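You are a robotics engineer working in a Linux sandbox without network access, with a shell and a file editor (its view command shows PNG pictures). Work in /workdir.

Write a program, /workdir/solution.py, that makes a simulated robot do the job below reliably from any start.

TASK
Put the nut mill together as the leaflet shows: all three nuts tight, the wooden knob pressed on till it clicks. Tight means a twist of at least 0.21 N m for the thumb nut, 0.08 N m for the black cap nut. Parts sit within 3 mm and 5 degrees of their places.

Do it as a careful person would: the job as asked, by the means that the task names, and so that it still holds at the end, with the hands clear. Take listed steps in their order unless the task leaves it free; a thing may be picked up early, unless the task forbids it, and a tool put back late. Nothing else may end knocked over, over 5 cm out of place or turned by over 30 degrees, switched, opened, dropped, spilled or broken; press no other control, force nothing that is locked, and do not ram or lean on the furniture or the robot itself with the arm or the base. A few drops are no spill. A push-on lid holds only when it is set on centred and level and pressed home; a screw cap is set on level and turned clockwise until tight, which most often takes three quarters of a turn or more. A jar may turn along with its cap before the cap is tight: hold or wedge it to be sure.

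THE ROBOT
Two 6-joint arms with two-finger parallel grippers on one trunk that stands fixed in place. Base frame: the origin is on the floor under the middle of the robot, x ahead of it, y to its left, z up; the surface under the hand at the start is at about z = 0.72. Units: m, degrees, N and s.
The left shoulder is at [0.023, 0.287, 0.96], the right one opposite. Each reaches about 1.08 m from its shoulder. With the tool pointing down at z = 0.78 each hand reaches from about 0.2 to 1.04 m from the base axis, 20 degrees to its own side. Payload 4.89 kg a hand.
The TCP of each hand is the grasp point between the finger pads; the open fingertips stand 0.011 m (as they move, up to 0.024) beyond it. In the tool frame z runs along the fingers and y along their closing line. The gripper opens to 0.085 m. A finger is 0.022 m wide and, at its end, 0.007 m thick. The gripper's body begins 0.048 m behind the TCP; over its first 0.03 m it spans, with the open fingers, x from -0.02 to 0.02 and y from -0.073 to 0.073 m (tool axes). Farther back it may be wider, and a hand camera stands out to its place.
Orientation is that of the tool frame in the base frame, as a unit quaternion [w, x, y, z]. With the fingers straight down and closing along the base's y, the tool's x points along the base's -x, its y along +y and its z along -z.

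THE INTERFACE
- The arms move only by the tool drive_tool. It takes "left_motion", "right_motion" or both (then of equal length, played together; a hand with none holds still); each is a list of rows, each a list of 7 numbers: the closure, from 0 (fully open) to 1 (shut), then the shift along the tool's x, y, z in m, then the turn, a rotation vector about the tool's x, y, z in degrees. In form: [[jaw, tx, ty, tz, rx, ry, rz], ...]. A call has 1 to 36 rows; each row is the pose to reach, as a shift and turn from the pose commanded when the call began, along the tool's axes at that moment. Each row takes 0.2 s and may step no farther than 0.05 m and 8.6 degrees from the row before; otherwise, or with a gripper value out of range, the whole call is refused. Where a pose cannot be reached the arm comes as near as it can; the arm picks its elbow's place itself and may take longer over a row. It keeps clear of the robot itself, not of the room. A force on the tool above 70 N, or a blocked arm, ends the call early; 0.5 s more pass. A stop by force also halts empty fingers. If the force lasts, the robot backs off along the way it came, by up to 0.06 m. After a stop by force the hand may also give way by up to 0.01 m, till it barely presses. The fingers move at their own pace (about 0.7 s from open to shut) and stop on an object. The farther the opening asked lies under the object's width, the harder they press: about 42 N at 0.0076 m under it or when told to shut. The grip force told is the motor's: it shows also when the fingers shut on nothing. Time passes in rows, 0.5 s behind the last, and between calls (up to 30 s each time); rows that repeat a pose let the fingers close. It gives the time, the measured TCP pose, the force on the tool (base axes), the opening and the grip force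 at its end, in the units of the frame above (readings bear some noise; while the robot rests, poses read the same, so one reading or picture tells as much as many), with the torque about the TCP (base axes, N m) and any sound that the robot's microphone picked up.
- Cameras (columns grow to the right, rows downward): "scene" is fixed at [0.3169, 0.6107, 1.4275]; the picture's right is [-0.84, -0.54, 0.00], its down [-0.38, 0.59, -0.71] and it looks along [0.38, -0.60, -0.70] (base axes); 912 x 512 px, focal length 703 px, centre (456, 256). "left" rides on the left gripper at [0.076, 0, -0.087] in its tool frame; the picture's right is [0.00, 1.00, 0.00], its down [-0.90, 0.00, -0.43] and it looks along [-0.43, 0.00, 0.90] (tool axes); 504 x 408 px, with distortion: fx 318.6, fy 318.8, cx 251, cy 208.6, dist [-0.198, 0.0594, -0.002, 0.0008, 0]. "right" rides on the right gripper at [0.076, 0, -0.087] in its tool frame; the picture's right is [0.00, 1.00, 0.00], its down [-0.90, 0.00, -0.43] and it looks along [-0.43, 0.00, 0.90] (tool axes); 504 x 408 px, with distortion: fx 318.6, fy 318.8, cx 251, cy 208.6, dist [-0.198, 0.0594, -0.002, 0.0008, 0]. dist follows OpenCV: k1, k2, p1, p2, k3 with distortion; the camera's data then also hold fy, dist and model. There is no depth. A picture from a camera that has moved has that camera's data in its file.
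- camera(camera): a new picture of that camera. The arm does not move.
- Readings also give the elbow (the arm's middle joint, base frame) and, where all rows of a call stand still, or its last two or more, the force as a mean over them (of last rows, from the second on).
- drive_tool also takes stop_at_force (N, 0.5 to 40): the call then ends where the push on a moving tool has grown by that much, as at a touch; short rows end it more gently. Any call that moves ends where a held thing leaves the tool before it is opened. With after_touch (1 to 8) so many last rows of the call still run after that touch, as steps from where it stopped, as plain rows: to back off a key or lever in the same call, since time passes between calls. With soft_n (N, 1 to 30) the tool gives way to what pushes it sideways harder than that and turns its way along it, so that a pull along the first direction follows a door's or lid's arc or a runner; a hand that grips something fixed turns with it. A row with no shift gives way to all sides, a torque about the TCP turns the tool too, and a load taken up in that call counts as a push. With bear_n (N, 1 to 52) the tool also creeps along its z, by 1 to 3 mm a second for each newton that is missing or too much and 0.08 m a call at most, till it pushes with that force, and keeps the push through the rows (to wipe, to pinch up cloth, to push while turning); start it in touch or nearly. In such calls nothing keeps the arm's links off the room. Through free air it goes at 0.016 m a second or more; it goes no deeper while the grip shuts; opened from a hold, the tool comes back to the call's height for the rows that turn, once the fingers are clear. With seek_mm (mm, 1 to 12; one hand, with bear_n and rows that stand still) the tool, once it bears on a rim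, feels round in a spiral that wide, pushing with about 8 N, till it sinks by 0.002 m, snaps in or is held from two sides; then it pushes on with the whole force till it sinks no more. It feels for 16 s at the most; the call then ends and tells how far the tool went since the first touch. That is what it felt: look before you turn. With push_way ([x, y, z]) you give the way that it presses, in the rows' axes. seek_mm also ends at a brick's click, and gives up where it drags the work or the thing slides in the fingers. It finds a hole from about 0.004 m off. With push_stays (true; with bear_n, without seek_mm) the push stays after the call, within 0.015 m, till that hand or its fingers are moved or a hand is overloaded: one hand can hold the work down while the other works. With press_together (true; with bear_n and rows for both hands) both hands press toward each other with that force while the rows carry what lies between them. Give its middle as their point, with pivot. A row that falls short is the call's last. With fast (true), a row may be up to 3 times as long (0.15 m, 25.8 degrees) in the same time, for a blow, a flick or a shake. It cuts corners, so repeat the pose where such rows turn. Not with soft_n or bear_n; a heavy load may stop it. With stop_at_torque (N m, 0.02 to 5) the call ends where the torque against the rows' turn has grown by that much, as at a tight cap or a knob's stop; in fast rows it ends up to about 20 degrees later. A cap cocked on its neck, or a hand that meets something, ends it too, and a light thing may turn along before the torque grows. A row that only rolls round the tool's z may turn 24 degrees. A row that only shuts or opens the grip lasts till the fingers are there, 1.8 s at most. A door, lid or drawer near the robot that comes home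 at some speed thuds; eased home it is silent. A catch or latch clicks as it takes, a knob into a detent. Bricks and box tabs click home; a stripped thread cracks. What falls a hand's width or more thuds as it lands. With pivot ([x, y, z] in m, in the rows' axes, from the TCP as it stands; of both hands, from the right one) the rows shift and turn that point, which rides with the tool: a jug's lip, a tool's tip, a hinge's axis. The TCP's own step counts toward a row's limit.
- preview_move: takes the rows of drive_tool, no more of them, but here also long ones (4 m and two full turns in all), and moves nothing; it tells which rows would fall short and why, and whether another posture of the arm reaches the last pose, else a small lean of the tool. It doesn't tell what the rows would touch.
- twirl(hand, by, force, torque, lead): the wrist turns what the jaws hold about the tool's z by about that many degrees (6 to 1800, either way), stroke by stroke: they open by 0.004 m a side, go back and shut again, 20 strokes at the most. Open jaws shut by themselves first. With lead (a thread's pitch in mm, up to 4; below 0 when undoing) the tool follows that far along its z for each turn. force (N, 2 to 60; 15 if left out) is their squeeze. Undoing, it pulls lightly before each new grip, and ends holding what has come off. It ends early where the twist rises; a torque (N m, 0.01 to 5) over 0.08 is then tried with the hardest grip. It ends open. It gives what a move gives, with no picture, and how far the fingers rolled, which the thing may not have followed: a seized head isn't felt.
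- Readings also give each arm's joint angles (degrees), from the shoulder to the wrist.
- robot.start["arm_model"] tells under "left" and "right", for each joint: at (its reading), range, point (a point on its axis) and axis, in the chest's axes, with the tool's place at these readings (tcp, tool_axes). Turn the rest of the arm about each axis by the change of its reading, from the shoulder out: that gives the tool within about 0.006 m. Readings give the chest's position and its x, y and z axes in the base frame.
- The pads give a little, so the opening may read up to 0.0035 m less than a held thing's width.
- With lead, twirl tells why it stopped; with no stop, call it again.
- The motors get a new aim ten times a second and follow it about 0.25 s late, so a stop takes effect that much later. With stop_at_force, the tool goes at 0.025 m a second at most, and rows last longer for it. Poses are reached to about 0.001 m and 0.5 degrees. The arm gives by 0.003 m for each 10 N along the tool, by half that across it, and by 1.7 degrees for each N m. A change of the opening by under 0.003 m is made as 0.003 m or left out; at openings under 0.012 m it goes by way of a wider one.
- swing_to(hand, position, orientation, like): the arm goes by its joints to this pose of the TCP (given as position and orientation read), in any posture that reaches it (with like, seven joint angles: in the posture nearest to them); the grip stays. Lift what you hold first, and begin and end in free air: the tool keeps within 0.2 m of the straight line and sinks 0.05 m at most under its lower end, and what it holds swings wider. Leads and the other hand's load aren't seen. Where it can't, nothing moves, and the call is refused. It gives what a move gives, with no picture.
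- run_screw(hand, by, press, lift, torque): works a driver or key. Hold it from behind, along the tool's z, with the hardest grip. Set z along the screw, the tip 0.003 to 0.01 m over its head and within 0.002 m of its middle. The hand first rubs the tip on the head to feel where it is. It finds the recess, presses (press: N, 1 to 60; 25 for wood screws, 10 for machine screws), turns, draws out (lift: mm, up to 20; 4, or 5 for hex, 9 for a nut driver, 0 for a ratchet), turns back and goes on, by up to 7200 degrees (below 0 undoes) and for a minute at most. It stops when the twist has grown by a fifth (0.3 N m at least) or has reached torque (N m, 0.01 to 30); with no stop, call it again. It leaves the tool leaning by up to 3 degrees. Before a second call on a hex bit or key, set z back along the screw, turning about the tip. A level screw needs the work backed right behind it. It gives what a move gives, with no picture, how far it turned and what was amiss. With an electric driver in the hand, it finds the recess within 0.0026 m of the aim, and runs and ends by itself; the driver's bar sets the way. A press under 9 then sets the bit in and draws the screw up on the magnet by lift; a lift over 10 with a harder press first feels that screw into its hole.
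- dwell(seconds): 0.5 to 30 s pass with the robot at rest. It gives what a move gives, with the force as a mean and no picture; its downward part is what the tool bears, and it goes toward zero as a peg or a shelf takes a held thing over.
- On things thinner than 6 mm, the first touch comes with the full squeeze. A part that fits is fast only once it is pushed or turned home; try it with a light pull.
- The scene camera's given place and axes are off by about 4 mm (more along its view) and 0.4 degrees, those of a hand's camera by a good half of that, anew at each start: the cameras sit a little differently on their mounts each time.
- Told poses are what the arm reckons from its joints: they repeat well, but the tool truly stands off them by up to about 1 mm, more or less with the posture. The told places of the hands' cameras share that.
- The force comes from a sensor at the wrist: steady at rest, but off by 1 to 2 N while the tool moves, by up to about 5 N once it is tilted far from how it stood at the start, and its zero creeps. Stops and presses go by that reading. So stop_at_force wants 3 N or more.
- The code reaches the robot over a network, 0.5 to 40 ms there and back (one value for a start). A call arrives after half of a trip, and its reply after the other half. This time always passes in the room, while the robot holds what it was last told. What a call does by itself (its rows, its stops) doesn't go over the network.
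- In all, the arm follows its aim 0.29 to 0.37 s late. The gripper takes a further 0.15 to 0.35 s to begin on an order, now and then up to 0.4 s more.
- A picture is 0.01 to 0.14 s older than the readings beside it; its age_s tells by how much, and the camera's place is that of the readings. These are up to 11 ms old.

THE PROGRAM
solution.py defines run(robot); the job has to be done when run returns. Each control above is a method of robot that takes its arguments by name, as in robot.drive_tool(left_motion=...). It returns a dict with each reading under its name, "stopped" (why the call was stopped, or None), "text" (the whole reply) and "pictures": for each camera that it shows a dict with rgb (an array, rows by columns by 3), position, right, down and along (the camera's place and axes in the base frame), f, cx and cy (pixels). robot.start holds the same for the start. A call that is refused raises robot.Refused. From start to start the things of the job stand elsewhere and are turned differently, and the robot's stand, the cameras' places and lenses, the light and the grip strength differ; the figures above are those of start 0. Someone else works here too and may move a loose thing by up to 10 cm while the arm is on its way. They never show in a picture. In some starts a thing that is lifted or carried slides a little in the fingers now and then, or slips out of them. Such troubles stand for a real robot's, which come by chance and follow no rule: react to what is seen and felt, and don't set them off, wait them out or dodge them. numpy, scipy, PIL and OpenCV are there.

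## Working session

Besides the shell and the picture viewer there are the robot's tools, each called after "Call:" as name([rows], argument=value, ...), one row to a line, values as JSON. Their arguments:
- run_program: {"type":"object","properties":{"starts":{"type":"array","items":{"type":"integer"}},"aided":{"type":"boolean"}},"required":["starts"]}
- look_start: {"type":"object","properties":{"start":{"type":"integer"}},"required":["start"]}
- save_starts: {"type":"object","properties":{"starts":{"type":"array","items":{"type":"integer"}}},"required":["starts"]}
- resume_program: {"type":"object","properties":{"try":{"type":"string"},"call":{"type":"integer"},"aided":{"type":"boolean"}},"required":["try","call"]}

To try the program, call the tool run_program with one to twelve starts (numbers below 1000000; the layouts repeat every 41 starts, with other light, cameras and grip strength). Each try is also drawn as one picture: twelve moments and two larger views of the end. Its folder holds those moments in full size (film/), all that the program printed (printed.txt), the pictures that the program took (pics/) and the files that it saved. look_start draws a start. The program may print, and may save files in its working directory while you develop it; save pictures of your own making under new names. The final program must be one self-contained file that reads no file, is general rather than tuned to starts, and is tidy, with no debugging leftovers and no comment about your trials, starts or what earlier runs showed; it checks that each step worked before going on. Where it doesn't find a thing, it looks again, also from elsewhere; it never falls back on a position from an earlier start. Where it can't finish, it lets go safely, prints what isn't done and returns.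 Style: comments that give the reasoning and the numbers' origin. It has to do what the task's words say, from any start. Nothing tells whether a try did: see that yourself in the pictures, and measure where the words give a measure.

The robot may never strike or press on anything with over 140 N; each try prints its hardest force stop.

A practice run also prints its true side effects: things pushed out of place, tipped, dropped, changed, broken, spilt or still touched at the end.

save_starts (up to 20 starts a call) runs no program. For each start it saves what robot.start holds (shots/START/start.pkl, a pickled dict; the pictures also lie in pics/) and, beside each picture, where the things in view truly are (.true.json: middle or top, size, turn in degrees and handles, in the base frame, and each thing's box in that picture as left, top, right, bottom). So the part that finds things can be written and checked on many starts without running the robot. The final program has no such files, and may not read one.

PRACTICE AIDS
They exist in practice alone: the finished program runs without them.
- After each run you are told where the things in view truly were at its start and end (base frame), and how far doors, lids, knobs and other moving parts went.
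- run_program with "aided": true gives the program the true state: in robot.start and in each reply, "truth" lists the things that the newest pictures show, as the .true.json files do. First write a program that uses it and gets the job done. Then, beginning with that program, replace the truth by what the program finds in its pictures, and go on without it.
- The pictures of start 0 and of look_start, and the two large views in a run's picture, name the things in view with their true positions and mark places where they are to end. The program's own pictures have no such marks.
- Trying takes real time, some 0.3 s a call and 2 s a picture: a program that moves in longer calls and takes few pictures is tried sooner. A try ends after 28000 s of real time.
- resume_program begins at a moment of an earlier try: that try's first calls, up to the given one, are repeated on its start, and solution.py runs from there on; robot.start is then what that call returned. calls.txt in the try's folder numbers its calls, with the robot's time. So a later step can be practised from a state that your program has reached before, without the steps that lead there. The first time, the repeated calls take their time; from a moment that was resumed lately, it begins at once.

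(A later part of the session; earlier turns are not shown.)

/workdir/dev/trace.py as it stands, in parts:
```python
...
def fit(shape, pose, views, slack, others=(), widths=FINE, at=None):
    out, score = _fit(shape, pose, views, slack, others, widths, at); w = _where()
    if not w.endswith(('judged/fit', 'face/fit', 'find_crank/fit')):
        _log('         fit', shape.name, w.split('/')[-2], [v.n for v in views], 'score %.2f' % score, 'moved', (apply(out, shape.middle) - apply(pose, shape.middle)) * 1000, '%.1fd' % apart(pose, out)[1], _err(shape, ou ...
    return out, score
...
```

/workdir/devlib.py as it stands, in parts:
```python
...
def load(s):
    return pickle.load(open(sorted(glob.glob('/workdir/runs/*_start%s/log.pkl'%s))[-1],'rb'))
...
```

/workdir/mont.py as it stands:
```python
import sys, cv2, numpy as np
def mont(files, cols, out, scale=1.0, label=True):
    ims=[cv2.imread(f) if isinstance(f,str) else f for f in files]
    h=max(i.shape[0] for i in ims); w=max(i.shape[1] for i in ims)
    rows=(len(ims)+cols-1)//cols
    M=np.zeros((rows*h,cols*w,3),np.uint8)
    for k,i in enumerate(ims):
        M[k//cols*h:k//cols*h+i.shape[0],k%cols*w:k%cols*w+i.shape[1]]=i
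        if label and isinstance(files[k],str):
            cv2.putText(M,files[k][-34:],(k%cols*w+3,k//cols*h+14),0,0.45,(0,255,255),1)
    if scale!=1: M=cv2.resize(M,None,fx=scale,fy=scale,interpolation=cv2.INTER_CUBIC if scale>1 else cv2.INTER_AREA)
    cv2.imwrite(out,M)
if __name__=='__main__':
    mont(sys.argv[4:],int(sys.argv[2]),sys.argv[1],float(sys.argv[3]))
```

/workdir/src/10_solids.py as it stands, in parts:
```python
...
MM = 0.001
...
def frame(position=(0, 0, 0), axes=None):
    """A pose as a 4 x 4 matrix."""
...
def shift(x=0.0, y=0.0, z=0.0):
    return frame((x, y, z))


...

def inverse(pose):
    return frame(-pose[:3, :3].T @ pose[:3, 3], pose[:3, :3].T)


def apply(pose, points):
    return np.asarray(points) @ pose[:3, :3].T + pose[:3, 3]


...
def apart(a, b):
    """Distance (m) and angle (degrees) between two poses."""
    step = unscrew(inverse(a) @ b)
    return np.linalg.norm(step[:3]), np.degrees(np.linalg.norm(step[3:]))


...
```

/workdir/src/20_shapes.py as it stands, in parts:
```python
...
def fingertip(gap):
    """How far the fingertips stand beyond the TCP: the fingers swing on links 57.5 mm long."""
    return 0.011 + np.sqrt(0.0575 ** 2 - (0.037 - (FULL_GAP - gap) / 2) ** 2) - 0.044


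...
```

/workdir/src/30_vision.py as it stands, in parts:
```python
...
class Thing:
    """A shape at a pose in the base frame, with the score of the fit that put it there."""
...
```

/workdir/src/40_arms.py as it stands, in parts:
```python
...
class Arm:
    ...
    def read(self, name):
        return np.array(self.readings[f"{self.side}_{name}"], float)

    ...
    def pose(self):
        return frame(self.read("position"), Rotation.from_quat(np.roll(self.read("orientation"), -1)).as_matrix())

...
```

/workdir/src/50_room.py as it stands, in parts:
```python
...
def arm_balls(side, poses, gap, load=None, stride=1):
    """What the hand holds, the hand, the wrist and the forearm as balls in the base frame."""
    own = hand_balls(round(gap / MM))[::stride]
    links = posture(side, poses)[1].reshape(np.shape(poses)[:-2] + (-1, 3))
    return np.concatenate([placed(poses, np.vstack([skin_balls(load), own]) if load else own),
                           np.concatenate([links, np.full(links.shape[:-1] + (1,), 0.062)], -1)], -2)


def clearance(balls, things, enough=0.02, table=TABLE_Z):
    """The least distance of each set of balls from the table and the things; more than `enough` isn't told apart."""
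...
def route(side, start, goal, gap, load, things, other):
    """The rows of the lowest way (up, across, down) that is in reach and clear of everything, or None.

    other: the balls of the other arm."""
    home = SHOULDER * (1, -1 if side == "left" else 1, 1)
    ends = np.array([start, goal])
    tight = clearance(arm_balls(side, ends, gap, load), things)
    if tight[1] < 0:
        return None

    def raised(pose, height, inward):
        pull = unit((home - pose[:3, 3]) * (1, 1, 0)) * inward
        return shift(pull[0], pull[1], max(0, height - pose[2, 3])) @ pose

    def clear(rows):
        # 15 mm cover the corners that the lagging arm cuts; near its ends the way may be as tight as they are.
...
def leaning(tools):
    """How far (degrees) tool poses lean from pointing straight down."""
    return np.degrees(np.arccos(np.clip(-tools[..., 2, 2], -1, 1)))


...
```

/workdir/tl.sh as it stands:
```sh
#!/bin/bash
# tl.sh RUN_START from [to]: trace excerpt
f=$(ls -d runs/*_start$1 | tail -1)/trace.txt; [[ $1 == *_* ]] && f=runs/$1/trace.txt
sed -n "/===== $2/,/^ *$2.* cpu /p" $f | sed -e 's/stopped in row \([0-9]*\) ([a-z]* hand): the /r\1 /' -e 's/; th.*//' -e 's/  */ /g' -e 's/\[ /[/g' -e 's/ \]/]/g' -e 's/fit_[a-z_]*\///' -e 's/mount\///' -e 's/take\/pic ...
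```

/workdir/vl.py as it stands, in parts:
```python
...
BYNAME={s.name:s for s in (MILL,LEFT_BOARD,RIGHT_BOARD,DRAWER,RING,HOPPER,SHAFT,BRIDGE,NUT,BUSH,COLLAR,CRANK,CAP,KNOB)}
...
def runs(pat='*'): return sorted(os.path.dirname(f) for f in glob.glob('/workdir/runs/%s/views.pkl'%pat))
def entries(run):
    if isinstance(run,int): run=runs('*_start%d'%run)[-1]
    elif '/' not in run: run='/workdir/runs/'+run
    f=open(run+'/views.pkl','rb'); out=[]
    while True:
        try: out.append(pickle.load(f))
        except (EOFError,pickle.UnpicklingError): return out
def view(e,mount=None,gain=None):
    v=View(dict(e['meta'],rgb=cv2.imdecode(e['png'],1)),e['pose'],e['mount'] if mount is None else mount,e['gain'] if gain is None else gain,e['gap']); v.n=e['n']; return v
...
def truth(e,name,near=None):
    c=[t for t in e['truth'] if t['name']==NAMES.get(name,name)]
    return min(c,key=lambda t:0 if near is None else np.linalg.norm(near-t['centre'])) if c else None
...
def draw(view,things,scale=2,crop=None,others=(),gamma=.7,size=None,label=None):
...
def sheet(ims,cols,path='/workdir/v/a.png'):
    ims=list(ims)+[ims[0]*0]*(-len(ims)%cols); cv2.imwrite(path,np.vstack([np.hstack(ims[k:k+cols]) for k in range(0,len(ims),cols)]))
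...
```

```bash
cd /workdir && ./tl.sh 58 "first thumb nut" 190 | head -50; for s in 56 57 65 67; do echo; grep -A1 -E "^=====" runs/020_start$s/trace.txt | grep -v "^--" | paste - - | awk '{printf "%s %s|", $2, $0}' | sed 's/=====//g' | tr '|' '\n' | sed -E 's/ r \[.*| l \[.*//' | awk '{printf "%s:%s ", $1,$NF}'; done; echo; grep -h " cpu " runs/020_start56/trace.txt | cut -c1-60
```

```text
===== first thumb nut
 361.1 r [229.2 -159.9 91.1] off [1.2 -0.7 -0.] 0.4d F [0.3 -0.4 0.6] Mz 0.00 gap 43.9 closely 
 362.5 r [229.2 -159.9 91.1] off [0.6 -0.4 -0.] 0.2d F [0.1 -0.6 0.4] Mz 0.00 gap 84.8 closely/set_jaws 
 365.6 r [177.7 -185.3 71.2] off [0.1 -0.6 0.5] 0.2d F [1.9 0.5 2.3] Mz -0.26 gap 84.8 closely 
 settle thumb nut [47, 48] score 0.48 [221.2 -157.4 13.9] ERR [0.8 -0.1 -1.] tilt 0/0
 settle thumb nut [47, 48] score 0.48 [221.2 -157.4 13.9] ERR [0.8 -0.1 -1.] tilt 0/0
 PLAN thumb nut left cost 0.6/0.4 width 30 lean 0 -> 0 grip [-0. 0. 27.4]
 372.9 r [397.2 -304.5 280.1] off [-0.2 -0.3 0.] 0.3d F [0.3 0.2 -0.2] Mz -0.01 gap 84.8 pick/go/park/go 
 378.5 l [221.4 -157.7 93.3] off [-0.5 -0.2 -0.5] 0.2d F [-0.5 -0.4 0.2] Mz 0.00 gap 41.6 pick/go 
 fit thumb nut pick [49] score 0.56 moved [0.3 0.2 -0.] 0.0d ERR [1.1 0. -1.] tilt 0/0
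 381.7 l [221.8 -156.7 34.1] off [0.3 -0.7 0.3] 0.2d F [-0.5 -0.4 0.9] Mz 0.02 gap 41.6 pick/close_in 
 383.7 l [221.7 -156.6 34.2] off [0.4 -0.6 0.4] 0.2d F [-0.8 -0.3 0.3] Mz 0.02 gap 29.0 pick/set_jaws 
 fit thumb nut refit_load [50] score 0.44 moved [0.2 -0.6 -0.] 0.0d ERR [1.3 -0.5 -2.] tilt 0/0
 fit thumb nut refit_load [50] score 0.49 moved [0.3 -0.7 -1.] 2.4d ERR [3.4 -0.6 -4.4] tilt 3/0
 387.1 l [63.1 0.6 221.3] off [0.4 -0.1 0.6] 0.4d F [-0.5 -0.1 0.] Mz 0.00 gap 29.0 insert/carry/go 
 fit thumb nut refit_load [51] score 0.40 moved [-0. -0.1 0.] 0.0d ERR [1.2 0.8 -1.7] tilt 0/0
 fit thumb nut refit_load [51] score 0.50 moved [-0.1 0. 0.3] 3.1d ERR [2.8 0.9 -3.2] tilt 2/0
 fit mill body refit_mill [51] score 0.58 moved [-0. -0. 0.2] 0.1d ERR [0.6 -0.2 -0.3] tilt 0/0
 390.7 l [63.3 0.2 187.5] off [-0.1 -0.4 0.8] 0.2d F [-1.7 1.2 1.7] Mz 0.01 gap 28.7 insert/slide 
 391.9 l [63.1 0.4 186.9] off [0.1 -0.2 0.2] 0.2d F [-0.2 -0.2 0.5] Mz 0.02 gap 41.6 let_go/set_jaws 
 393.3 l [63.5 0.2 247.] off [0. -0.5 0.2] 0.2d F [-0.3 0. -0.3] Mz -0.01 gap 41.6 let_go/back_off 
 fit thumb nut height_above [52] score 0.54 moved [0.1 -0.3 -0.8] 1.6d ERR [-0.1 -0.4 -0.9] tilt 1/0
 398.2 l [63.2 0.2 241.8] off [0. -0.2 0.5] 0.4d F [-0.7 0. 0.1] Mz 0.01 gap 37.6 tighten/go 
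 fit mill body refit_mill [53] score 0.39 moved [0.2 0.2 0.] 0.2d ERR [0.8 0.1 -0.3] tilt 0/0
 401.8 l [63. -0.2 181.4] off [-0.3 0. 0.1] 0.3d F [-0.6 0. 0.7] Mz 0.02 gap 37.6 tighten/close_in 
 403.2 l [63. -0.2 181.5] off [-0.3 0. 0.2] 0.3d F [-0.5 0.3 1.] Mz 0.03 gap 30.0 tighten/grip/set_jaws 
 405.6 l [63.6 0.2 181.1] off [0.2 -0.6 0.3] 0.3d F [2.2 -2.9 3.4] Mz 0.04 gap 30.0 tighten/stroke/turn_to 
 407.6 l [63.5 -0.2 180.6] off [-0.3 -0.5 0.3] 0.2d F [-2.5 -0.6 3.2] Mz 0.04 gap 30.0 tighten/stroke/turn_to 
 408.4 l [63.4 -0.2 180.5] off [-0.3 -0.4 0.3] 0.5d F [-2.7 -0.7 3.2] Mz 0.05 gap 30.0 tighten/stroke/turn_to 
 409.6 l [63.1 0.1 180.] off [0. -0.1 -0.2] 0.2d F [-0.2 -0.1 0.5] Mz 0.00 gap 38.3 tighten/stroke/release/set_jaws 
 STROKE to 320 of 320 twist 0.049
 411.6 l [63.1 -0.1 181.1] off [-0.2 -0.1 0.4] 0.2d F [-0.5 -0.2 0.1] Mz 0.00 gap 38.3 tighten/turn_to 
 413.6 l [63.2 0.2 180.5] off [0.1 -0.2 -0.7] 0.4d F [-0.5 -0.1 0.] Mz 0.00 gap 38.3 tighten/turn_to 
 414.5 l [63.2 -0. 181.3] off [-0.1 -0.2 -0.] 0.2d F [-0.4 -0.1 0.3] Mz -0.01 gap 38.3 tighten/turn_to 
 415.7 l [62.9 -0.2 182.] off [-0.2 0.2 0.7] 0.1d F [-0.5 0.2 0.4] Mz 0.00 gap 29.7 tighten/grip/set_jaws 
 417.7 l [63.5 0.5 181.2] off [0.4 -0.5 0.4] 0.3d F [1.8 -3.6 2.9] Mz 0.02 gap 29.7 tighten/stroke/turn_to 
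 419.8 l [63.5 -0.3 180.8] off [-0.4 -0.5 0.5] 0.2d F [-3.1 -1.7 2.7] Mz 0.01 gap 29.7 tighten/stroke/turn_to 
 420.6 l [63.3 -0.3 180.7] off [-0.4 -0.3 0.5] 0.5d F [-3.1 -1.3 3.3] Mz 0.04 gap 29.7 tighten/stroke/turn_to 
 421.6 l [62.4 0.4 179.4] off [0.3 0.6 -0.8] 0.2d F [-0.6 -0.1 0.2] Mz 0.01 gap 38.3 tighten/stroke/release/set_jaws 
 STROKE to 320 of 320 twist 0.029
 423.6 l [62.7 0.2 180.7] off [0.1 0.3 -0.] 0.4d F [-0.5 -0.1 0.4] Mz 0.00 gap 38.3 tighten/turn_to 
 425.6 l [63.5 -0.1 180.8] off [-0.2 -0.5 -0.4] 0.1d F [-0.9 -0.1 0.3] Mz 0.00 gap 38.3 tighten/turn_to 
 426.4 l [63.5 0.2 181.3] off [0.1 -0.5 -0.] 0.1d F [-0.2 0. 0.3] Mz 0.00 gap 38.3 tighten/turn_to 
 427.6 l [63.5 0.2 181.3] off [0.1 -0.2 -0.] 0.0d F [-0.5 -0.4 0.3] Mz 0.01 gap 29.7 tighten/grip/set_jaws 
 430.8 l [63.4 0.1 180.8] off [0. -0.4 0.] 0.4d F [-2.8 -1.4 0.3] Mz 0.04 gap 29.7 tighten/stroke/turn_to 
 432.8 l [63.3 0.2 180.5] off [0.1 -0.3 0.2] 0.6d F [2.5 -3.3 0.4] Mz 0.03 gap 29.7 tighten/stroke/turn_to 
 433.6 l [63.3 0.2 180.4] off [0.1 -0.3 0.2] 0.6d F [1.6 -3.5 0.2] Mz 0.04 gap 29.7 tighten/stroke/turn_to 
 435.2 l [63.4 0.3 180.5] off [0.2 -0.4 0.3] 0.7d F [-0.9 -0.2 0.4] Mz 0.00 gap 38.3 tighten/stroke/release/set_jaws 
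 STROKE to 320 of 320 twist 0.040
 437.2 l [62.3 -0. 180.6] off [-0.1 0.7 -0.1] 0.6d F [-0.8 -0.1 0.3] Mz 0.00 gap 38.3 tighten/turn_to 

find:3.6 drawer:140.5 grinding:208.2 hopper:249.0 grinding:281.9 bridge:324.1 first:361.0 second:496.9 bush:634.6 collar:671.7 crank:713.7 cap:759.7 crank:949.1 knob:999.0 
find:3.1 drawer:143.7 grinding:202.6 hopper:236.8 grinding:269.7 bridge:317.2 first:354.1 second:492.1 bush:637.7 collar:680.9 crank:714.4 cap:759.6 crank:1063.6 knob:1114.7 
find:3.3 drawer:144.6 grinding:208.3 hopper:248.0 grinding:285.1 bridge:382.2 first:420.3 second:640.1 bush:786.9 collar:1104.3 crank:1141.3 cap:1192.7 crank:1371.8 knob:1424.9 
find:3.5 drawer:141.3 grinding:202.4 hopper:243.7 grinding:279.1 bridge:328.1 first:364.5 second:505.4 bush:680.1 collar:721.9 crank:755.6 cap:803.0 crank:988.9 knob:1040.5 
       find the parts cpu 60 rss 297 mounts [array([-1.7,  0
       drawer cpu 14 rss 313 mounts 
       grinding ring cpu 6 rss 314 mounts 
       hopper cpu 5 rss 314 mounts 
       grinding shaft cpu 10 rss 401 mounts 
       bridge cpu 4 rss 401 mounts 
       first thumb nut cpu 6 rss 401 mounts 
       second thumb nut cpu 5 rss 401 mounts 
       bush cpu 6 rss 401 mounts 
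       collar cpu 11 rss 401 mounts 
       crank cpu 7 rss 401 mounts 
       cap nut cpu 13 rss 401 mounts 
       crank turned for the knob cpu 7 rss 401 mounts 
       knob cpu 8 rss 401 mounts 
```

```bash
cd /workdir && ./tl.sh 58 "second thumb nut" 200 | grep -v "tighten/\(stroke\|turn_to\|grip\)" | head -70
```

```text
===== second thumb nut
 491.4 l [-501.6 -272. 279.3] off [-0.3 -0.2 -1.5] 0.5d F [-0.8 -0.1 0.] Mz 0.01 gap 37.6 closely/park/go 
 494.0 r [328.2 -86. 90.] off [-0.3 0.2 -0.3] 0.4d F [-0.2 -0.4 0.] Mz 0.00 gap 84.8 closely 
 497.1 r [356.3 -36.5 71.4] off [-0.3 0.4 0.7] 0.2d F [-1.2 -1.7 -2.3] Mz -0.15 gap 84.8 closely 
 settle thumb nut [55, 56] score 0.41 [326.9 -78.5 13.7] ERR [1.2 0.5 -0.7] tilt 0/0
 settle thumb nut [55, 56] score 0.41 [326.9 -78.5 13.7] ERR [1.2 0.5 -0.7] tilt 0/0
 PLAN thumb nut right cost 0.7/0.4 width 30 lean 0 -> 0 grip [-0. 0. 27.4]
 502.9 r [327. -77.7 93.8] off [0.6 -0. 0.2] 0.4d F [0.5 -0.8 0.7] Mz 0.00 gap 41.6 pick/go 
 fit thumb nut pick [57] score 0.49 moved [-0.3 -0.2 -0.] 0.0d ERR [0.8 0.3 -0.7] tilt 0/0
 506.5 r [327.4 -78.7 33.8] off [0.1 -0.3 0.2] 0.3d F [0.5 -0.8 0.] Mz 0.01 gap 41.6 pick/close_in 
 507.9 r [327.4 -78.6 34.] off [0.2 -0.3 0.4] 0.3d F [0.4 -0.6 -0.1] Mz 0.02 gap 29.0 pick/set_jaws 
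 fit thumb nut refit_load [58] score 0.36 moved [-0.2 0.8 0.] 0.0d ERR [0.6 1.2 -1.7] tilt 0/0
 fit thumb nut refit_load [58] score 0.31 moved [-0.3 -0.5 1.2] 0.1d ERR [2.3 3.5 -5.5] tilt 0/0
 509.9 r [327.4 -78.4 176.] off [-64.8 -391.8 -44.5] 4.7d F [0.5 -0.6 -0.6] Mz -0.01 gap 0.0 insert/carry/go STOP r4 held thing left the tool
TROUBLE the right hand didn't get through: r4 held thing left the tool
 511.5 r [327.2 -78.6 176.2] off [-0.2 0.2 0.2] 0.0d F [0.7 -0.5 -0.2] Mz -0.01 gap 42.2 recover/let_go/set_jaws 
 512.9 r [327.4 -78.5 235.8] off [0. -0.3 -0.3] 0.0d F [0. -0.7 -0.5] Mz -0.01 gap 42.2 recover/let_go/back_off 
 515.3 r [63.8 -39.3 294.4] off [-0.5 0.7 0.3] 0.3d F [0.2 -0.8 -0.3] Mz -0.01 gap 42.2 check_mill/look_at 
 516.9 r [64.3 -39.4 294.3] off [-0.2 -0.2 0.1] 0.2d F [0.5 -0.4 -0.1] Mz 0.01 gap 85.1 check_mill/look_at/set_jaws 
 fit mill body refit_mill [59] score 0.50 moved [-0. -0. -0.] 0.2d ERR [0.8 0. -0.3] tilt 0/0
 520.9 r [268.1 -48.8 252.7] off [0.5 -0.8 -0.6] 0.2d F [0.7 0.1 -0.9] Mz 0.01 gap 85.1 locate/overview/look_at 
 524.2 r [340.6 -175.1 243.] off [0.4 0.4 0.1] 0.2d F [-0.2 -1. -0.5] Mz -0.01 gap 85.1 locate/overview/look_at 
 528.1 r [450.7 -89.9 193.4] off [0.3 -0.1 -0.5] 0.3d F [-1.7 -3.4 -1.3] Mz -0.12 gap 85.1 locate/overview/look_at 
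 532.4 r [347.2 -7. 219.1] off [-0.4 0.3 0.4] 0.1d F [-0.7 -1.4 -2.1] Mz -0.09 gap 85.1 locate/overview/look_at 
 537.2 r [361.5 -66.2 248.3] off [0.1 0.3 -0.7] 0.1d F [1.1 -0.1 -0.3] Mz -0.02 gap 85.1 locate/overview/look_at 
 541.5 r [248.8 -174.7 196.2] off [0.1 -0.1 0.3] 0.1d F [2.9 -0.1 2.3] Mz -0.29 gap 85.1 locate/overview/look_at 
 found thumb nut score 0.39 [598.5 -362.8 730.9] yaw -137 ERR [0.5 0.2 -4.1] tilt 0/180
 546.7 r [275.6 -160.5 62.9] off [0.6 -0.3 -0.1] 0.1d F [2.5 0.3 2.] Mz -0.29 gap 85.1 closely 
 549.6 r [325.8 -137.4 85.1] off [-0. 0.1 0.2] 0.1d F [0.5 -0.7 0.2] Mz 0.03 gap 85.1 closely 
 settle thumb nut [66, 67] score 0.29 [316.5 -123.8 9.8] ERR [0.5 -0.1 -4.8] tilt 0/180
 settle thumb nut [66, 67] score 0.38 [316.5 -123.8 14.] ERR [0.5 -0.1 -0.7] tilt 180/180
 PLAN thumb nut right cost 5.2/2.9 width 30 lean 45 -> 45 grip [-11.9 0. -10.7]
 564.5 r [331.8 -71.8 74.7] off [-0.1 0.5 0.2] 0.1d F [0. -1.6 -1.9] Mz -0.09 gap 42.2 take/set_aside/pick/pick/go 
 fit thumb nut pick [68] score 0.42 moved [0.2 0.1 -0.] 0.0d ERR [0.7 0. -0.7] tilt 180/180
 567.7 r [319.6 -112.4 32.5] off [-0.3 0.2 0.3] 0.2d F [-0.4 -1.3 -1.6] Mz -0.06 gap 42.2 take/set_aside/pick/pick/close_in 
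 569.7 r [319.7 -112.2 32.6] off [-0.1 0.2 0.4] 0.2d F [0. -0.7 -1.1] Mz -0.01 gap 28.4 take/set_aside/pick/pick/set_jaws 
 fit thumb nut refit_load [69] score 0.36 moved [-1. -0.1 0.9] 0.0d ERR [-0.3 -0.1 -0.8] tilt 180/179
 fit thumb nut refit_load [69] score 0.51 moved [-0.1 0.1 0.2] 0.4d ERR [-1. 1. -6.9] tilt 180/179
 575.9 r [-156.3 -143.1 60.5] off [0.5 -0.1 -0.5] 0.2d F [0.7 -2.1 0.9] Mz 0.19 gap 28.4 take/set_aside/put_down/carry/go 
 578.9 r [-156. -142.9 35.9] off [0.7 -0.4 2.9] 0.4d F [0.7 -2. 0.7] Mz 0.18 gap 28.4 take/set_aside/put_down STOP r10 force on the tool 
 580.1 r [-156. -142.9 36.] off [0. 0. 0.1] 0.8d F [0.5 -2.2 0.8] Mz 0.18 gap 41.6 take/set_aside/put_down/let_go/set_jaws 
 581.5 r [-138.5 -181.8 78.5] off [-0.6 0.3 0.] 0.4d F [1. -1.9 0.6] Mz 0.17 gap 41.6 take/set_aside/put_down/let_go/back_off 
 585.6 r [396.8 -304.3 279.8] off [0.6 -0.1 -0.1] 0.2d F [0.6 -0.1 -0.1] Mz -0.03 gap 41.6 take/closely/park/go 
 588.8 l [-168.3 -127.6 100.6] off [-0.2 -0.8 -0.7] 0.2d F [-1. 0.2 0.1] Mz -0.01 gap 37.6 take/closely 
 590.2 l [-168.4 -127.5 100.7] off [0. -0.3 -0.3] 0.1d F [-0.5 0.4 0.1] Mz 0.00 gap 84.8 take/closely/set_jaws 
 592.8 l [-194.9 -73.9 79.8] off [0.2 0.6 0.4] 0.2d F [-0.6 1.4 1.8] Mz 0.15 gap 84.8 take/closely 
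 settle thumb nut [70, 71] score 0.48 [-158.8 -124.8 22.3] ERR [0.1 -0.2 0.2] tilt 88/90
 settle thumb nut [70, 71] score 0.40 [-160.1 -121.4 21.3] ERR [3.4 1.3 -0.8] tilt 87/90
 PLAN thumb nut left cost 2.1/0.7 width 30 lean 43 -> 45 grip [-12.6 0. 22.2]
 596.9 l [-181.7 -74.6 78.8] off [-0.1 -0.2 -0.3] 0.4d F [-0.4 1.9 1.2] Mz 0.18 gap 42.2 pick/go 
 fit thumb nut pick [72] score 0.40 moved [-0. 0.4 -0.] 0.0d ERR [0. 0.3 0.2] tilt 88/90
 600.1 l [-164.8 -111.9 35.3] off [-0. -0.4 -0.1] 0.3d F [-0.4 1.5 1.9] Mz 0.16 gap 42.2 pick/close_in 
 602.1 l [-164.9 -111.8 35.3] off [0.1 -0.3 -0.1] 0.3d F [-0.3 1. 1.8] Mz 0.13 gap 30.0 pick/set_jaws 
 fit thumb nut refit_load [73] score 0.36 moved [0.4 -0.3 -0.2] 0.0d ERR [0.5 0. -0.] tilt 88/90
 fit thumb nut refit_load [73] score 0.57 moved [0.1 -0.6 0.2] 2.0d ERR [-1. -0.1 -5.] tilt 95/90
 607.9 l [-57.5 -18.9 214.5] off [-0.2 -0.1 0.4] 0.4d F [-0.6 -1. -2.7] Mz 0.11 gap 30.0 insert/carry/go 
 fit thumb nut refit_load [74] score 0.53 moved [0.3 0.1 -0.3] 0.0d ERR [5.3 2.1 -0.] tilt 1/5
 fit thumb nut refit_load [74] score 0.50 moved [-0.6 -0.1 -0.3] 0.2d ERR [6.2 2. 0.] tilt 1/5
 fit mill body refit_mill [74] score 0.41 moved [-0.2 -0.3 -0.] 0.2d ERR [0.6 -0.3 -0.4] tilt 0/0
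 611.2 l [-57.2 -19.4 190.] off [-0.5 -0.3 9.6] 0.4d F [-0.4 -1.4 -1.4] Mz 0.12 gap 30.0 insert/slide STOP r13 force on the tool 
 628.5 l [-56.9 -22.2 188.8] off [-2.8 -0.4 -1.2] 3.1d F [-1.4 -4.6 6.1] Mz 0.08 gap 30.0 insert/slide/press {'the left tool went since the first touch': '[-0.0028, -0.0005, -0.001]'}
 630.1 l [-58.9 -17.1 205.8] off [1.8 1.4 -3.4] 0.6d F [-0.4 -0.8 -3.2] Mz 0.07 gap 30.0 insert/slide 
 631.3 l [-58.4 -17.8 212.3] off [1.1 0.9 -2.1] 0.4d F [-0.5 -1.3 -3.3] Mz 0.12 gap 30.0 insert/carry/go 
 fit thumb nut refit_load [75] score 0.40 moved [-0.1 0.1 0.2] 0.0d ERR [6.1 2.7 -1.2] tilt 0/8
 fit thumb nut refit_load [75] score 0.46 moved [0.3 0.1 -0.4] 0.1d ERR [8.5 3.8 -1.3] tilt 0/8
 fit mill body refit_mill [75] score 0.41 moved [0.2 -0. -0.] 0.0d ERR [0.7 -0.3 -0.4] tilt 0/0
 634.6 l [-56.5 -18.4 189.1] off [0.1 0.1 8.9] 0.3d F [-0.7 -1.4 -1.3] Mz 0.12 gap 30.0 insert/slide STOP r12 force on the tool 
 651.8 l [-53.6 -22.2 186.8] off [-3.7 -3. -2.3] 3.9d F [0.5 -3.3 4.8] Mz 0.10 gap 30.0 insert/slide/press {'the left tool went since the first touch': '[-0.0033, -0.003, -0.0021]'}
 653.0 l [-53.4 -23.6 179.4] off [-1.4 -0.2 -0.8] 0.5d F [-3.6 -3.4 4.] Mz 0.12 gap 29.7 insert/slide 
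 654.6 l [-53.5 -23.6 179.2] off [-1.4 -0.1 -1.] 0.5d F [-0.9 -1.6 -1.8] Mz 0.16 gap 41.9 let_go/set_jaws 
```

```bash
cd /workdir && python - <<'EOF'
import re
p='src/10_solids.py'; s=open(p).read()
s=s.replace('''def inverse(pose):
    return frame(-pose[:3, :3].T @ pose[:3, 3], pose[:3, :3].T)


''','''inverse = np.linalg.inv  # with the transpose instead, rounding errors would triple at each correction of a pose


''')
open(p,'w').write(s)
p='src/50_room.py'; s=open(p).read()
s=s.replace("tight = clearance(arm_balls(side, ends, gap, load), things)\n","tight = clearance(arm_balls(side, ends, gap, load), things, 4.5 * MM)\n")
open(p,'w').write(s)
EOF
cat > t35.py <<'EOF'
from vl import *
pairs=[]
for r in runs('020*'):
    E=entries(r); A=None
    for k,e in enumerate(E):
        if e['load'] and e['where'].endswith('pick/pick'): A=e
        elif e['load'] and e['where'].endswith('insert') and A is not None:
            if abs(A['load'][1][:3,:3].T@A['load'][1][:3,:3]-np.eye(3)).max()<1e-3 and abs(e['things'][0][1][:3,:3].T@e['things'][0][1][:3,:3]-np.eye(3)).max()<1e-2: pairs.append((r[-2:],A,e))
            A=None
pickle.dump(pairs,open('v/pairs.pkl','wb')); print(len(pairs))
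EOF
python t35.py; cat > t36.py <<'EOF'
from vl import *
pairs=pickle.load(open('v/pairs.pkl','rb'))
def tr(e,v,shape,pose):
    t=truth(e,shape.name,apply(pose,shape.middle))
    return apply(inverse(v.tool),t['centre'])*1000 if t else np.full(3,np.nan)
for s,A,B in sorted(pairs,key=lambda p:p[1]['load'][0]):
    shape=BYNAME[A['load'][0]]; va,vb=view(A),view(B); L=A['load'][1]
    pads=shift(z=fingertip(A['gap'])-5*MM); w=2 if shape.radius>.045 else .05
    Pa,sa=fit(shape,va.tool@L,[va],(1.5,1,.03,w,w,w),at=va.tool@pads); La=inverse(va.tool)@Pa
    def free(v,L0,rot=w):
        P,sc=fit(shape,v.tool@L0,[v],(4,1,4,w,rot,w),at=v.tool@pads); P,sc=fit(shape,P,[v],(4,1,4,w,rot,w),at=v.tool@pads,widths=(1.5,.9,.6,.6)); return inverse(v.tool)@P,sc
    Fa,fa=free(va,La); Fb,fb=free(vb,Fa)
    m=lambda L:apply(L,shape.middle)*1000
    ta,tb=tr(A,va,shape,Pa),tr(B,vb,shape,vb.tool@La)
    print('%-9s'%shape.name[:9],s,'%3d'%B['n'],'lean %2.0f %2.0f'%(leaning(va.tool),leaning(vb.tool)),'errA',m(La)-ta,'freeA',m(Fa)-m(La),'B-A',m(Fb)-m(Fa),'%.1fd'%apart(Fa,Fb)[1],'true',tb-ta,'sc %.2f %.2f %.2f'%(sa,fa,fb))
EOF
python t36.py | sed 's/  */ /g; s/\[ /[/g; s/ \]/]/g'
```

```text
66
bridge 56 45 lean 0 1 errA [-0.7 0.4 0.7] freeA [0. -0. -0.2] B-A [0.4 0. -0.1] 0.5d true [-0.3 0.7 -0.1] sc 0.64 0.65 0.56
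bridge 57 45 lean 0 1 errA [0.2 -0.1 0.5] freeA [0. -0. -0.2] B-A [0. 0.1 -0.1] 0.2d true [0.1 -0.3 0.] sc 0.62 0.62 0.53
bridge 58 45 lean 0 0 errA [-0.2 -0.5 0.4] freeA [0. -0. -0.2] B-A [0.2 0. -0.2] 0.1d true [-0.4 -0.6 0.] sc 0.65 0.66 0.60
bridge 60 95 lean 0 1 errA [-0.9 -0.3 0.2] freeA [-0. -0. 0.] B-A [-0. -0. -0.2] 0.4d true [0.7 -0.6 -0.2] sc 0.66 0.66 0.52
bridge 60 103 lean 0 1 errA [-1.7 -0.2 0.3] freeA [0. -0. -0.1] B-A [-0. -0. -0.1] 0.2d true [0.1 -0.4 0.5] sc 0.66 0.66 0.53
bridge 60 111 lean 0 0 errA [-1.7 -0.8 0.2] freeA [-0. -0. 0.1] B-A [-0. -0. 2.3] 0.2d true [-0.9 -0.4 2.5] sc 0.66 0.66 0.47
bridge 65 49 lean 0 0 errA [-0.1 0.1 0.7] freeA [0.1 0. -0.5] B-A [-0.1 -0.1 -0.1] 0.3d true [-0.6 -0.1 0.1] sc 0.63 0.67 0.47
bridge 67 45 lean 15 15 errA [0.5 -0.3 1.6] freeA [0. 0. -0.1] B-A [-1. 0. 3.5] 4.4d true [-0.5 -0.4 3.4] sc 0.65 0.66 0.60
bush 56 67 lean 0 0 errA [-0.4 0.4 0.2] freeA [0.7 0. -1.3] B-A [0.5 -0.1 -0.6] 0.0d true [-0.3 0.9 -0.2] sc 0.35 0.39 0.46
bush 57 67 lean 4 0 errA [0.6 0.2 -0.5] freeA [0.7 0. -1.2] B-A [0.2 0. -0.3] 0.0d true [0.2 -0.2 -1.] sc 0.35 0.38 0.39
bush 58 110 lean 31 60 errA [-1.4 0. -0.3] freeA [0.7 -0.1 -0.8] B-A [0.4 -0. -0.1] 0.0d true [-1.1 -0. -0.3] sc 0.29 0.30 0.50
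bush 58 116 lean 30 60 errA [-1.8 0.1 0.4] freeA [2.8 -0.3 -2.9] B-A [-0.9 0.1 1.2] 0.0d true [-0.4 0. -0.8] sc 0.24 0.29 0.50
bush 58 122 lean 30 60 errA [-1.3 -0.2 0.] freeA [1.8 -0.3 -2.] B-A [-0.5 -0.1 -0.9] 0.0d true [-0.8 -1.1 -1.5] sc 0.24 0.27 0.49
bush 65 118 lean 28 60 errA [-0. -0.2 -1.1] freeA [0.5 -0. -0.9] B-A [-1. -0. 1.6] 0.0d true [1.2 -0.2 -0.6] sc 0.55 0.55 0.32
bush 67 75 lean 0 0 errA [0. 1. 1.6] freeA [0.8 0.1 -1.1] B-A [0.3 -0.1 -0.3] 0.0d true [-0.5 1.1 0.7] sc 0.40 0.44 0.38
cap nut 56 86 lean 0 0 errA [-0.6 -0.1 0.1] freeA [0.6 0.1 -0.7] B-A [-0.1 0. 0.1] 0.0d true [-0.1 0.2 -1.] sc 0.37 0.38 0.32
cap nut 57 86 lean 0 0 errA [0.5 0.5 -0.1] freeA [0.4 0. -0.5] B-A [-0. 0. 0.1] 0.0d true [0.6 0.2 -0.7] sc 0.39 0.39 0.29
cap nut 65 137 lean 0 0 errA [0.2 0.3 0.8] freeA [0.3 0. -0.4] B-A [0. 0. -0.] 0.0d true [0.3 0.5 1.] sc 0.35 0.35 0.34
cap nut 67 94 lean 0 0 errA [0.5 -0.5 1.1] freeA [-0.1 0. 0.1] B-A [-0.4 0.1 0.4] 0.0d true [-0.1 -0.6 0.] sc 0.42 0.43 0.43
collar 56 73 lean 46 45 errA [-0.2 -0.4 -0.2] freeA [0.3 -0.1 -0.6] B-A [-2.4 0.4 3.6] 0.0d true [0. -0.5 0.3] sc 0.41 0.41 0.47
collar 57 73 lean 0 1 errA [0.6 0.1 0.2] freeA [-2.6 0.1 3.2] B-A [0.2 0.1 -0.2] 0.0d true [-0.6 0.3 -0.1] sc 0.33 0.46 0.51
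collar 65 124 lean 0 3 errA [0.3 0.2 0.7] freeA [-2.3 -0. 2.8] B-A [1. 0.1 -1.] 0.0d true [-0.1 0.4 -0.3] sc 0.38 0.44 0.53
collar 67 81 lean 0 3 errA [0.8 0.5 1.4] freeA [-2.1 -0.1 2.5] B-A [0.3 -0. -0.3] 0.0d true [0.4 0.2 -0.7] sc 0.45 0.55 0.51
crank 56 80 lean 18 1 errA [0.7 -0.1 -1.6] freeA [-0.2 -0.2 1.6] B-A [-0.2 0.1 0.5] 3.1d true [0.9 0.5 0.] sc 0.35 0.43 0.56
crank 57 80 lean 0 1 errA [0.7 -0. -0.8] freeA [-0. 0. 0.] B-A [0.2 -0.1 -0.6] 1.0d true [0.9 -0.4 -0.7] sc 0.45 0.45 0.54
crank 65 131 lean 0 0 errA [0.6 -0.5 -0.6] freeA [-0.3 0.1 1.3] B-A [0.3 -0.1 -0.7] 1.2d true [0.2 -0.7 0.] sc 0.41 0.46 0.48
crank 67 88 lean 0 1 errA [0.1 -0.9 0.9] freeA [-0.1 0. 0.4] B-A [0.1 -0. -0.2] 0.7d true [-0.8 -1. 0.2] sc 0.55 0.56 0.59
drawer 56 21 lean 0 3 errA [-0.8 0.2 0.3] freeA [-0.1 -0.1 0.2] B-A [0.2 -0.1 -0.5] 0.5d true [-2. 0.1 -0.] sc 0.40 0.41 0.51
drawer 57 21 lean 0 4 errA [-0.2 0.3 0.5] freeA [-0. 0.1 0.2] B-A [-0.6 -0.2 1.2] 0.6d true [0.4 0.3 2.1] sc 0.46 0.46 0.46
drawer 58 21 lean 0 4 errA [-0.7 -0.1 -0.] freeA [-0. -0. 0.3] B-A [0.1 0.1 -0.3] 0.4d true [-0.3 -0.4 0.4] sc 0.55 0.56 0.58
drawer 61 21 lean 0 4 errA [-0.1 0.9 -0.5] freeA [0.1 -0. -0.2] B-A [0. 0.1 0.3] 0.4d true [0.6 0.3 -0.2] sc 0.41 0.41 0.42
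drawer 65 21 lean 0 4 errA [-0.1 -0.6 -0.8] freeA [-0. 0. 0.] B-A [0.2 0.2 -0.3] 0.4d true [-0.8 -0.4 0.1] sc 0.50 0.50 0.57
drawer 67 21 lean 0 4 errA [-0.2 0.7 -0.4] freeA [0. -0. -0.1] B-A [0.1 -0.1 -0.1] 0.2d true [0.3 0.8 -0.1] sc 0.47 0.47 0.52
grinding 56 27 lean 17 0 errA [-0.3 0.2 0.2] freeA [0. -0. -0.] B-A [0.1 -0. -0.3] 0.0d true [-0.1 -0.3 0.4] sc 0.46 0.46 0.41
grinding 57 27 lean 15 0 errA [-0.4 -0.8 -0.] freeA [0.1 0.1 -0.2] B-A [-0. 0.1 0.] 0.0d true [0.2 -1.2 -0.3] sc 0.41 0.42 0.44
grinding 58 27 lean 14 0 errA [-0. 0.3 -0.7] freeA [0.3 0. -0.5] B-A [-0.2 -0.1 0.2] 0.0d true [-0.4 0.7 0.1] sc 0.46 0.48 0.47
grinding 60 77 lean 0 1 errA [0.4 0.3 0.2] freeA [-0.1 -0. 0.2] B-A [0.1 0.1 -0.1] 0.0d true [0. -0.1 0.9] sc 0.41 0.41 0.43
grinding 61 27 lean 0 0 errA [0.5 0.1 -0.3] freeA [0.4 0.1 -0.6] B-A [-0. 0.1 -0.1] 0.0d true [-0.1 -0.5 0.8] sc 0.41 0.45 0.41
grinding 61 35 lean 0 0 errA [-0. 0.8 -0.2] freeA [0.3 0. -0.4] B-A [-0. -0. -0.] 0.0d true [-0.2 0.5 0.7] sc 0.46 0.49 0.42
grinding 61 43 lean 0 0 errA [0.2 0.4 -0.3] freeA [0.3 0. -0.5] B-A [-0.1 -0.1 0.4] 0.0d true [-0.5 -0.6 0.8] sc 0.45 0.49 0.42
grinding 65 27 lean 12 1 errA [-0.5 -0.5 -0.7] freeA [0.2 -0. -0.3] B-A [0. -0. -0.1] 0.0d true [-0.8 -0.6 0.7] sc 0.50 0.51 0.45
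grinding 67 27 lean 15 15 errA [0.1 0.6 -0.5] freeA [-0.2 0. 0.2] B-A [0.1 -0.1 -0.2] 0.0d true [-0. 0.2 -0.1] sc 0.44 0.44 0.46
grinding 56 39 lean 30 29 errA [0.2 0.5 -0.7] freeA [0.4 0.1 -0.2] B-A [1. -0.1 -2.] 0.4d true [0.1 0.5 -0.2] sc 0.34 0.36 0.31
grinding 57 39 lean 44 45 errA [-0.2 0.2 0.1] freeA [0.7 0.1 -1.1] B-A [-0.4 0.2 2.1] 1.2d true [0.1 0.9 0.1] sc 0.37 0.36 0.21
grinding 58 39 lean 56 45 errA [-0. -0. 0.6] freeA [0. 0. -0.] B-A [-0.4 0.4 1.1] 0.4d true [-0. 0. 0.1] sc 0.37 0.37 0.31
grinding 60 89 lean 53 46 errA [-0.1 -0. 1.2] freeA [-0.5 -0.2 2.3] B-A [3.5 -0.1 1.5] 1.5d true [4.9 -0.6 3.9] sc 0.40 0.44 0.25
grinding 65 43 lean 51 45 errA [0.5 -0.2 -0.7] freeA [-0.7 0.1 2.1] B-A [-0. 0.1 0.] 0.6d true [0.8 -0.1 0.8] sc 0.39 0.41 0.27
grinding 67 39 lean 50 45 errA [-0.1 0.1 -1.] freeA [1.5 0. -1.8] B-A [0.9 0.1 -1.6] 0.3d true [-0.2 -0.7 0.8] sc 0.25 0.24 0.43
hopper 56 33 lean 0 1 errA [0.1 -0. -0.2] freeA [-0.1 0.1 0.1] B-A [-0.1 -0.6 0.1] 0.7d true [0.6 0. 0.4] sc 0.34 0.34 0.37
hopper 57 33 lean 0 0 errA [0. 0.6 -0.1] freeA [-0. -0.1 0.] B-A [0.1 0.2 0.1] 0.4d true [0.1 -0. 0.2] sc 0.34 0.34 0.37
hopper 58 33 lean 0 1 errA [-0.1 -0.3 -0.7] freeA [0.2 -0. 0.2] B-A [-0.5 0.1 -0.2] 1.5d true [-0. -0.7 0.5] sc 0.31 0.32 0.38
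hopper 60 83 lean 11 1 errA [0.1 0.4 -0.2] freeA [-0.3 0.6 0.8] B-A [0.7 -0.4 1.] 0.9d true [1.7 0.4 1.2] sc 0.36 0.38 0.39
hopper 65 33 lean 0 1 errA [0. -0.4 -0.7] freeA [-0.2 -0.4 0.6] B-A [-0.1 0.9 4.9] 1.9d true [-0. 0.4 5.4] sc 0.34 0.34 0.33
hopper 67 33 lean 9 1 errA [-0.4 0. -0.4] freeA [0. -0.1 -0.2] B-A [-0.3 0.1 0.1] 0.1d true [0.1 -0.4 0.3] sc 0.42 0.42 0.38
knob 56 100 lean 35 44 errA [-1.5 0.1 0.2] freeA [0.4 -0.1 -0.8] B-A [-1.1 1. 2.5] 0.0d true [-1. 0.4 -0.3] sc 0.30 0.31 0.15
knob 56 107 lean 0 2 errA [-0.4 -0.6 0.1] freeA [-0.5 0.1 0.6] B-A [-2.1 1. 3.5] 0.0d true [0.6 -0.4 -0.6] sc 0.20 0.21 0.32
thumb nut 56 51 lean 0 2 errA [-0.3 -0.6 1.5] freeA [-3.3 0.4 3.8] B-A [0.4 0.1 -0.6] 0.0d true [0.1 0. 0.3] sc 0.28 0.46 0.37
thumb nut 56 59 lean 6 30 errA [-1.5 0.5 1.9] freeA [-1.9 0.1 3.4] B-A [2. 0.3 -3.] 0.0d true [0.6 0.7 0.2] sc 0.36 0.49 0.38
thumb nut 57 51 lean 0 0 errA [0.4 -0.1 1.6] freeA [-2.8 0. 3.1] B-A [-0.1 0.3 -0.2] 0.0d true [0.3 -0. 1.] sc 0.41 0.50 0.38
thumb nut 57 59 lean 0 0 errA [-1.1 0.5 1.9] freeA [-1.6 -0.3 2.] B-A [-0.1 0.1 -0.] 0.0d true [-0.1 0.5 0.4] sc 0.42 0.51 0.39
thumb nut 58 51 lean 0 1 errA [-1.3 -0.4 2.] freeA [0.4 -0.1 -0.4] B-A [-2.6 -0.1 2.8] 0.0d true [-0.1 -1.2 0.3] sc 0.44 0.45 0.48
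thumb nut 58 74 lean 43 52 errA [-0.3 -0.2 -0.3] freeA [-1.6 0.1 2.7] B-A [-2. -0.5 3.] 0.0d true [0.7 -0.1 0.2] sc 0.36 0.45 0.36
thumb nut 65 71 lean 4 15 errA [0.5 -0.5 0.3] freeA [-1.5 -0. 2.2] B-A [1.5 0. -2.2] 0.0d true [0.3 -0.2 0.1] sc 0.27 0.35 0.29
thumb nut 65 79 lean 4 0 errA [-1.5 -0.3 1.7] freeA [1.8 0.1 -2.] B-A [-2.5 -0.2 2.6] 0.0d true [-0.1 0.2 1.2] sc 0.39 0.41 0.45
thumb nut 67 51 lean 0 0 errA [1.1 0.6 1.7] freeA [-3.1 0. 3.3] B-A [-0.2 -0.1 0.2] 0.0d true [0.3 0.2 0.5] sc 0.39 0.47 0.50
thumb nut 67 67 lean 0 0 errA [0.6 1.1 2.8] freeA [-1.8 0. 1.9] B-A [-0.2 -0.1 0.3] 0.0d true [0.3 0.1 -0.1] sc 0.41 0.42 0.48
```

```bash
cd /workdir && cat > t37.py <<'EOF'
from vl import *
pairs=pickle.load(open('v/pairs.pkl','rb'))
ims=[]
for s,n in (('56',51),('58',74),('56',73),('56',100),('56',107),('58',110)):
    _,A,B=[p for p in pairs if p[0]==s and p[2]['n']==n][0]; shape=BYNAME[A['load'][0]]; L=A['load'][1]
    for e in (A,B):
        v=view(e); ims.append(draw(v,[Thing(shape,v.tool@L)],scale=4,crop=120,size=380,label='%s %s %d'%(shape.name,s,e['n'])))
sheet(ims,4)
EOF
python t37.py
```

```text
(no output)
```

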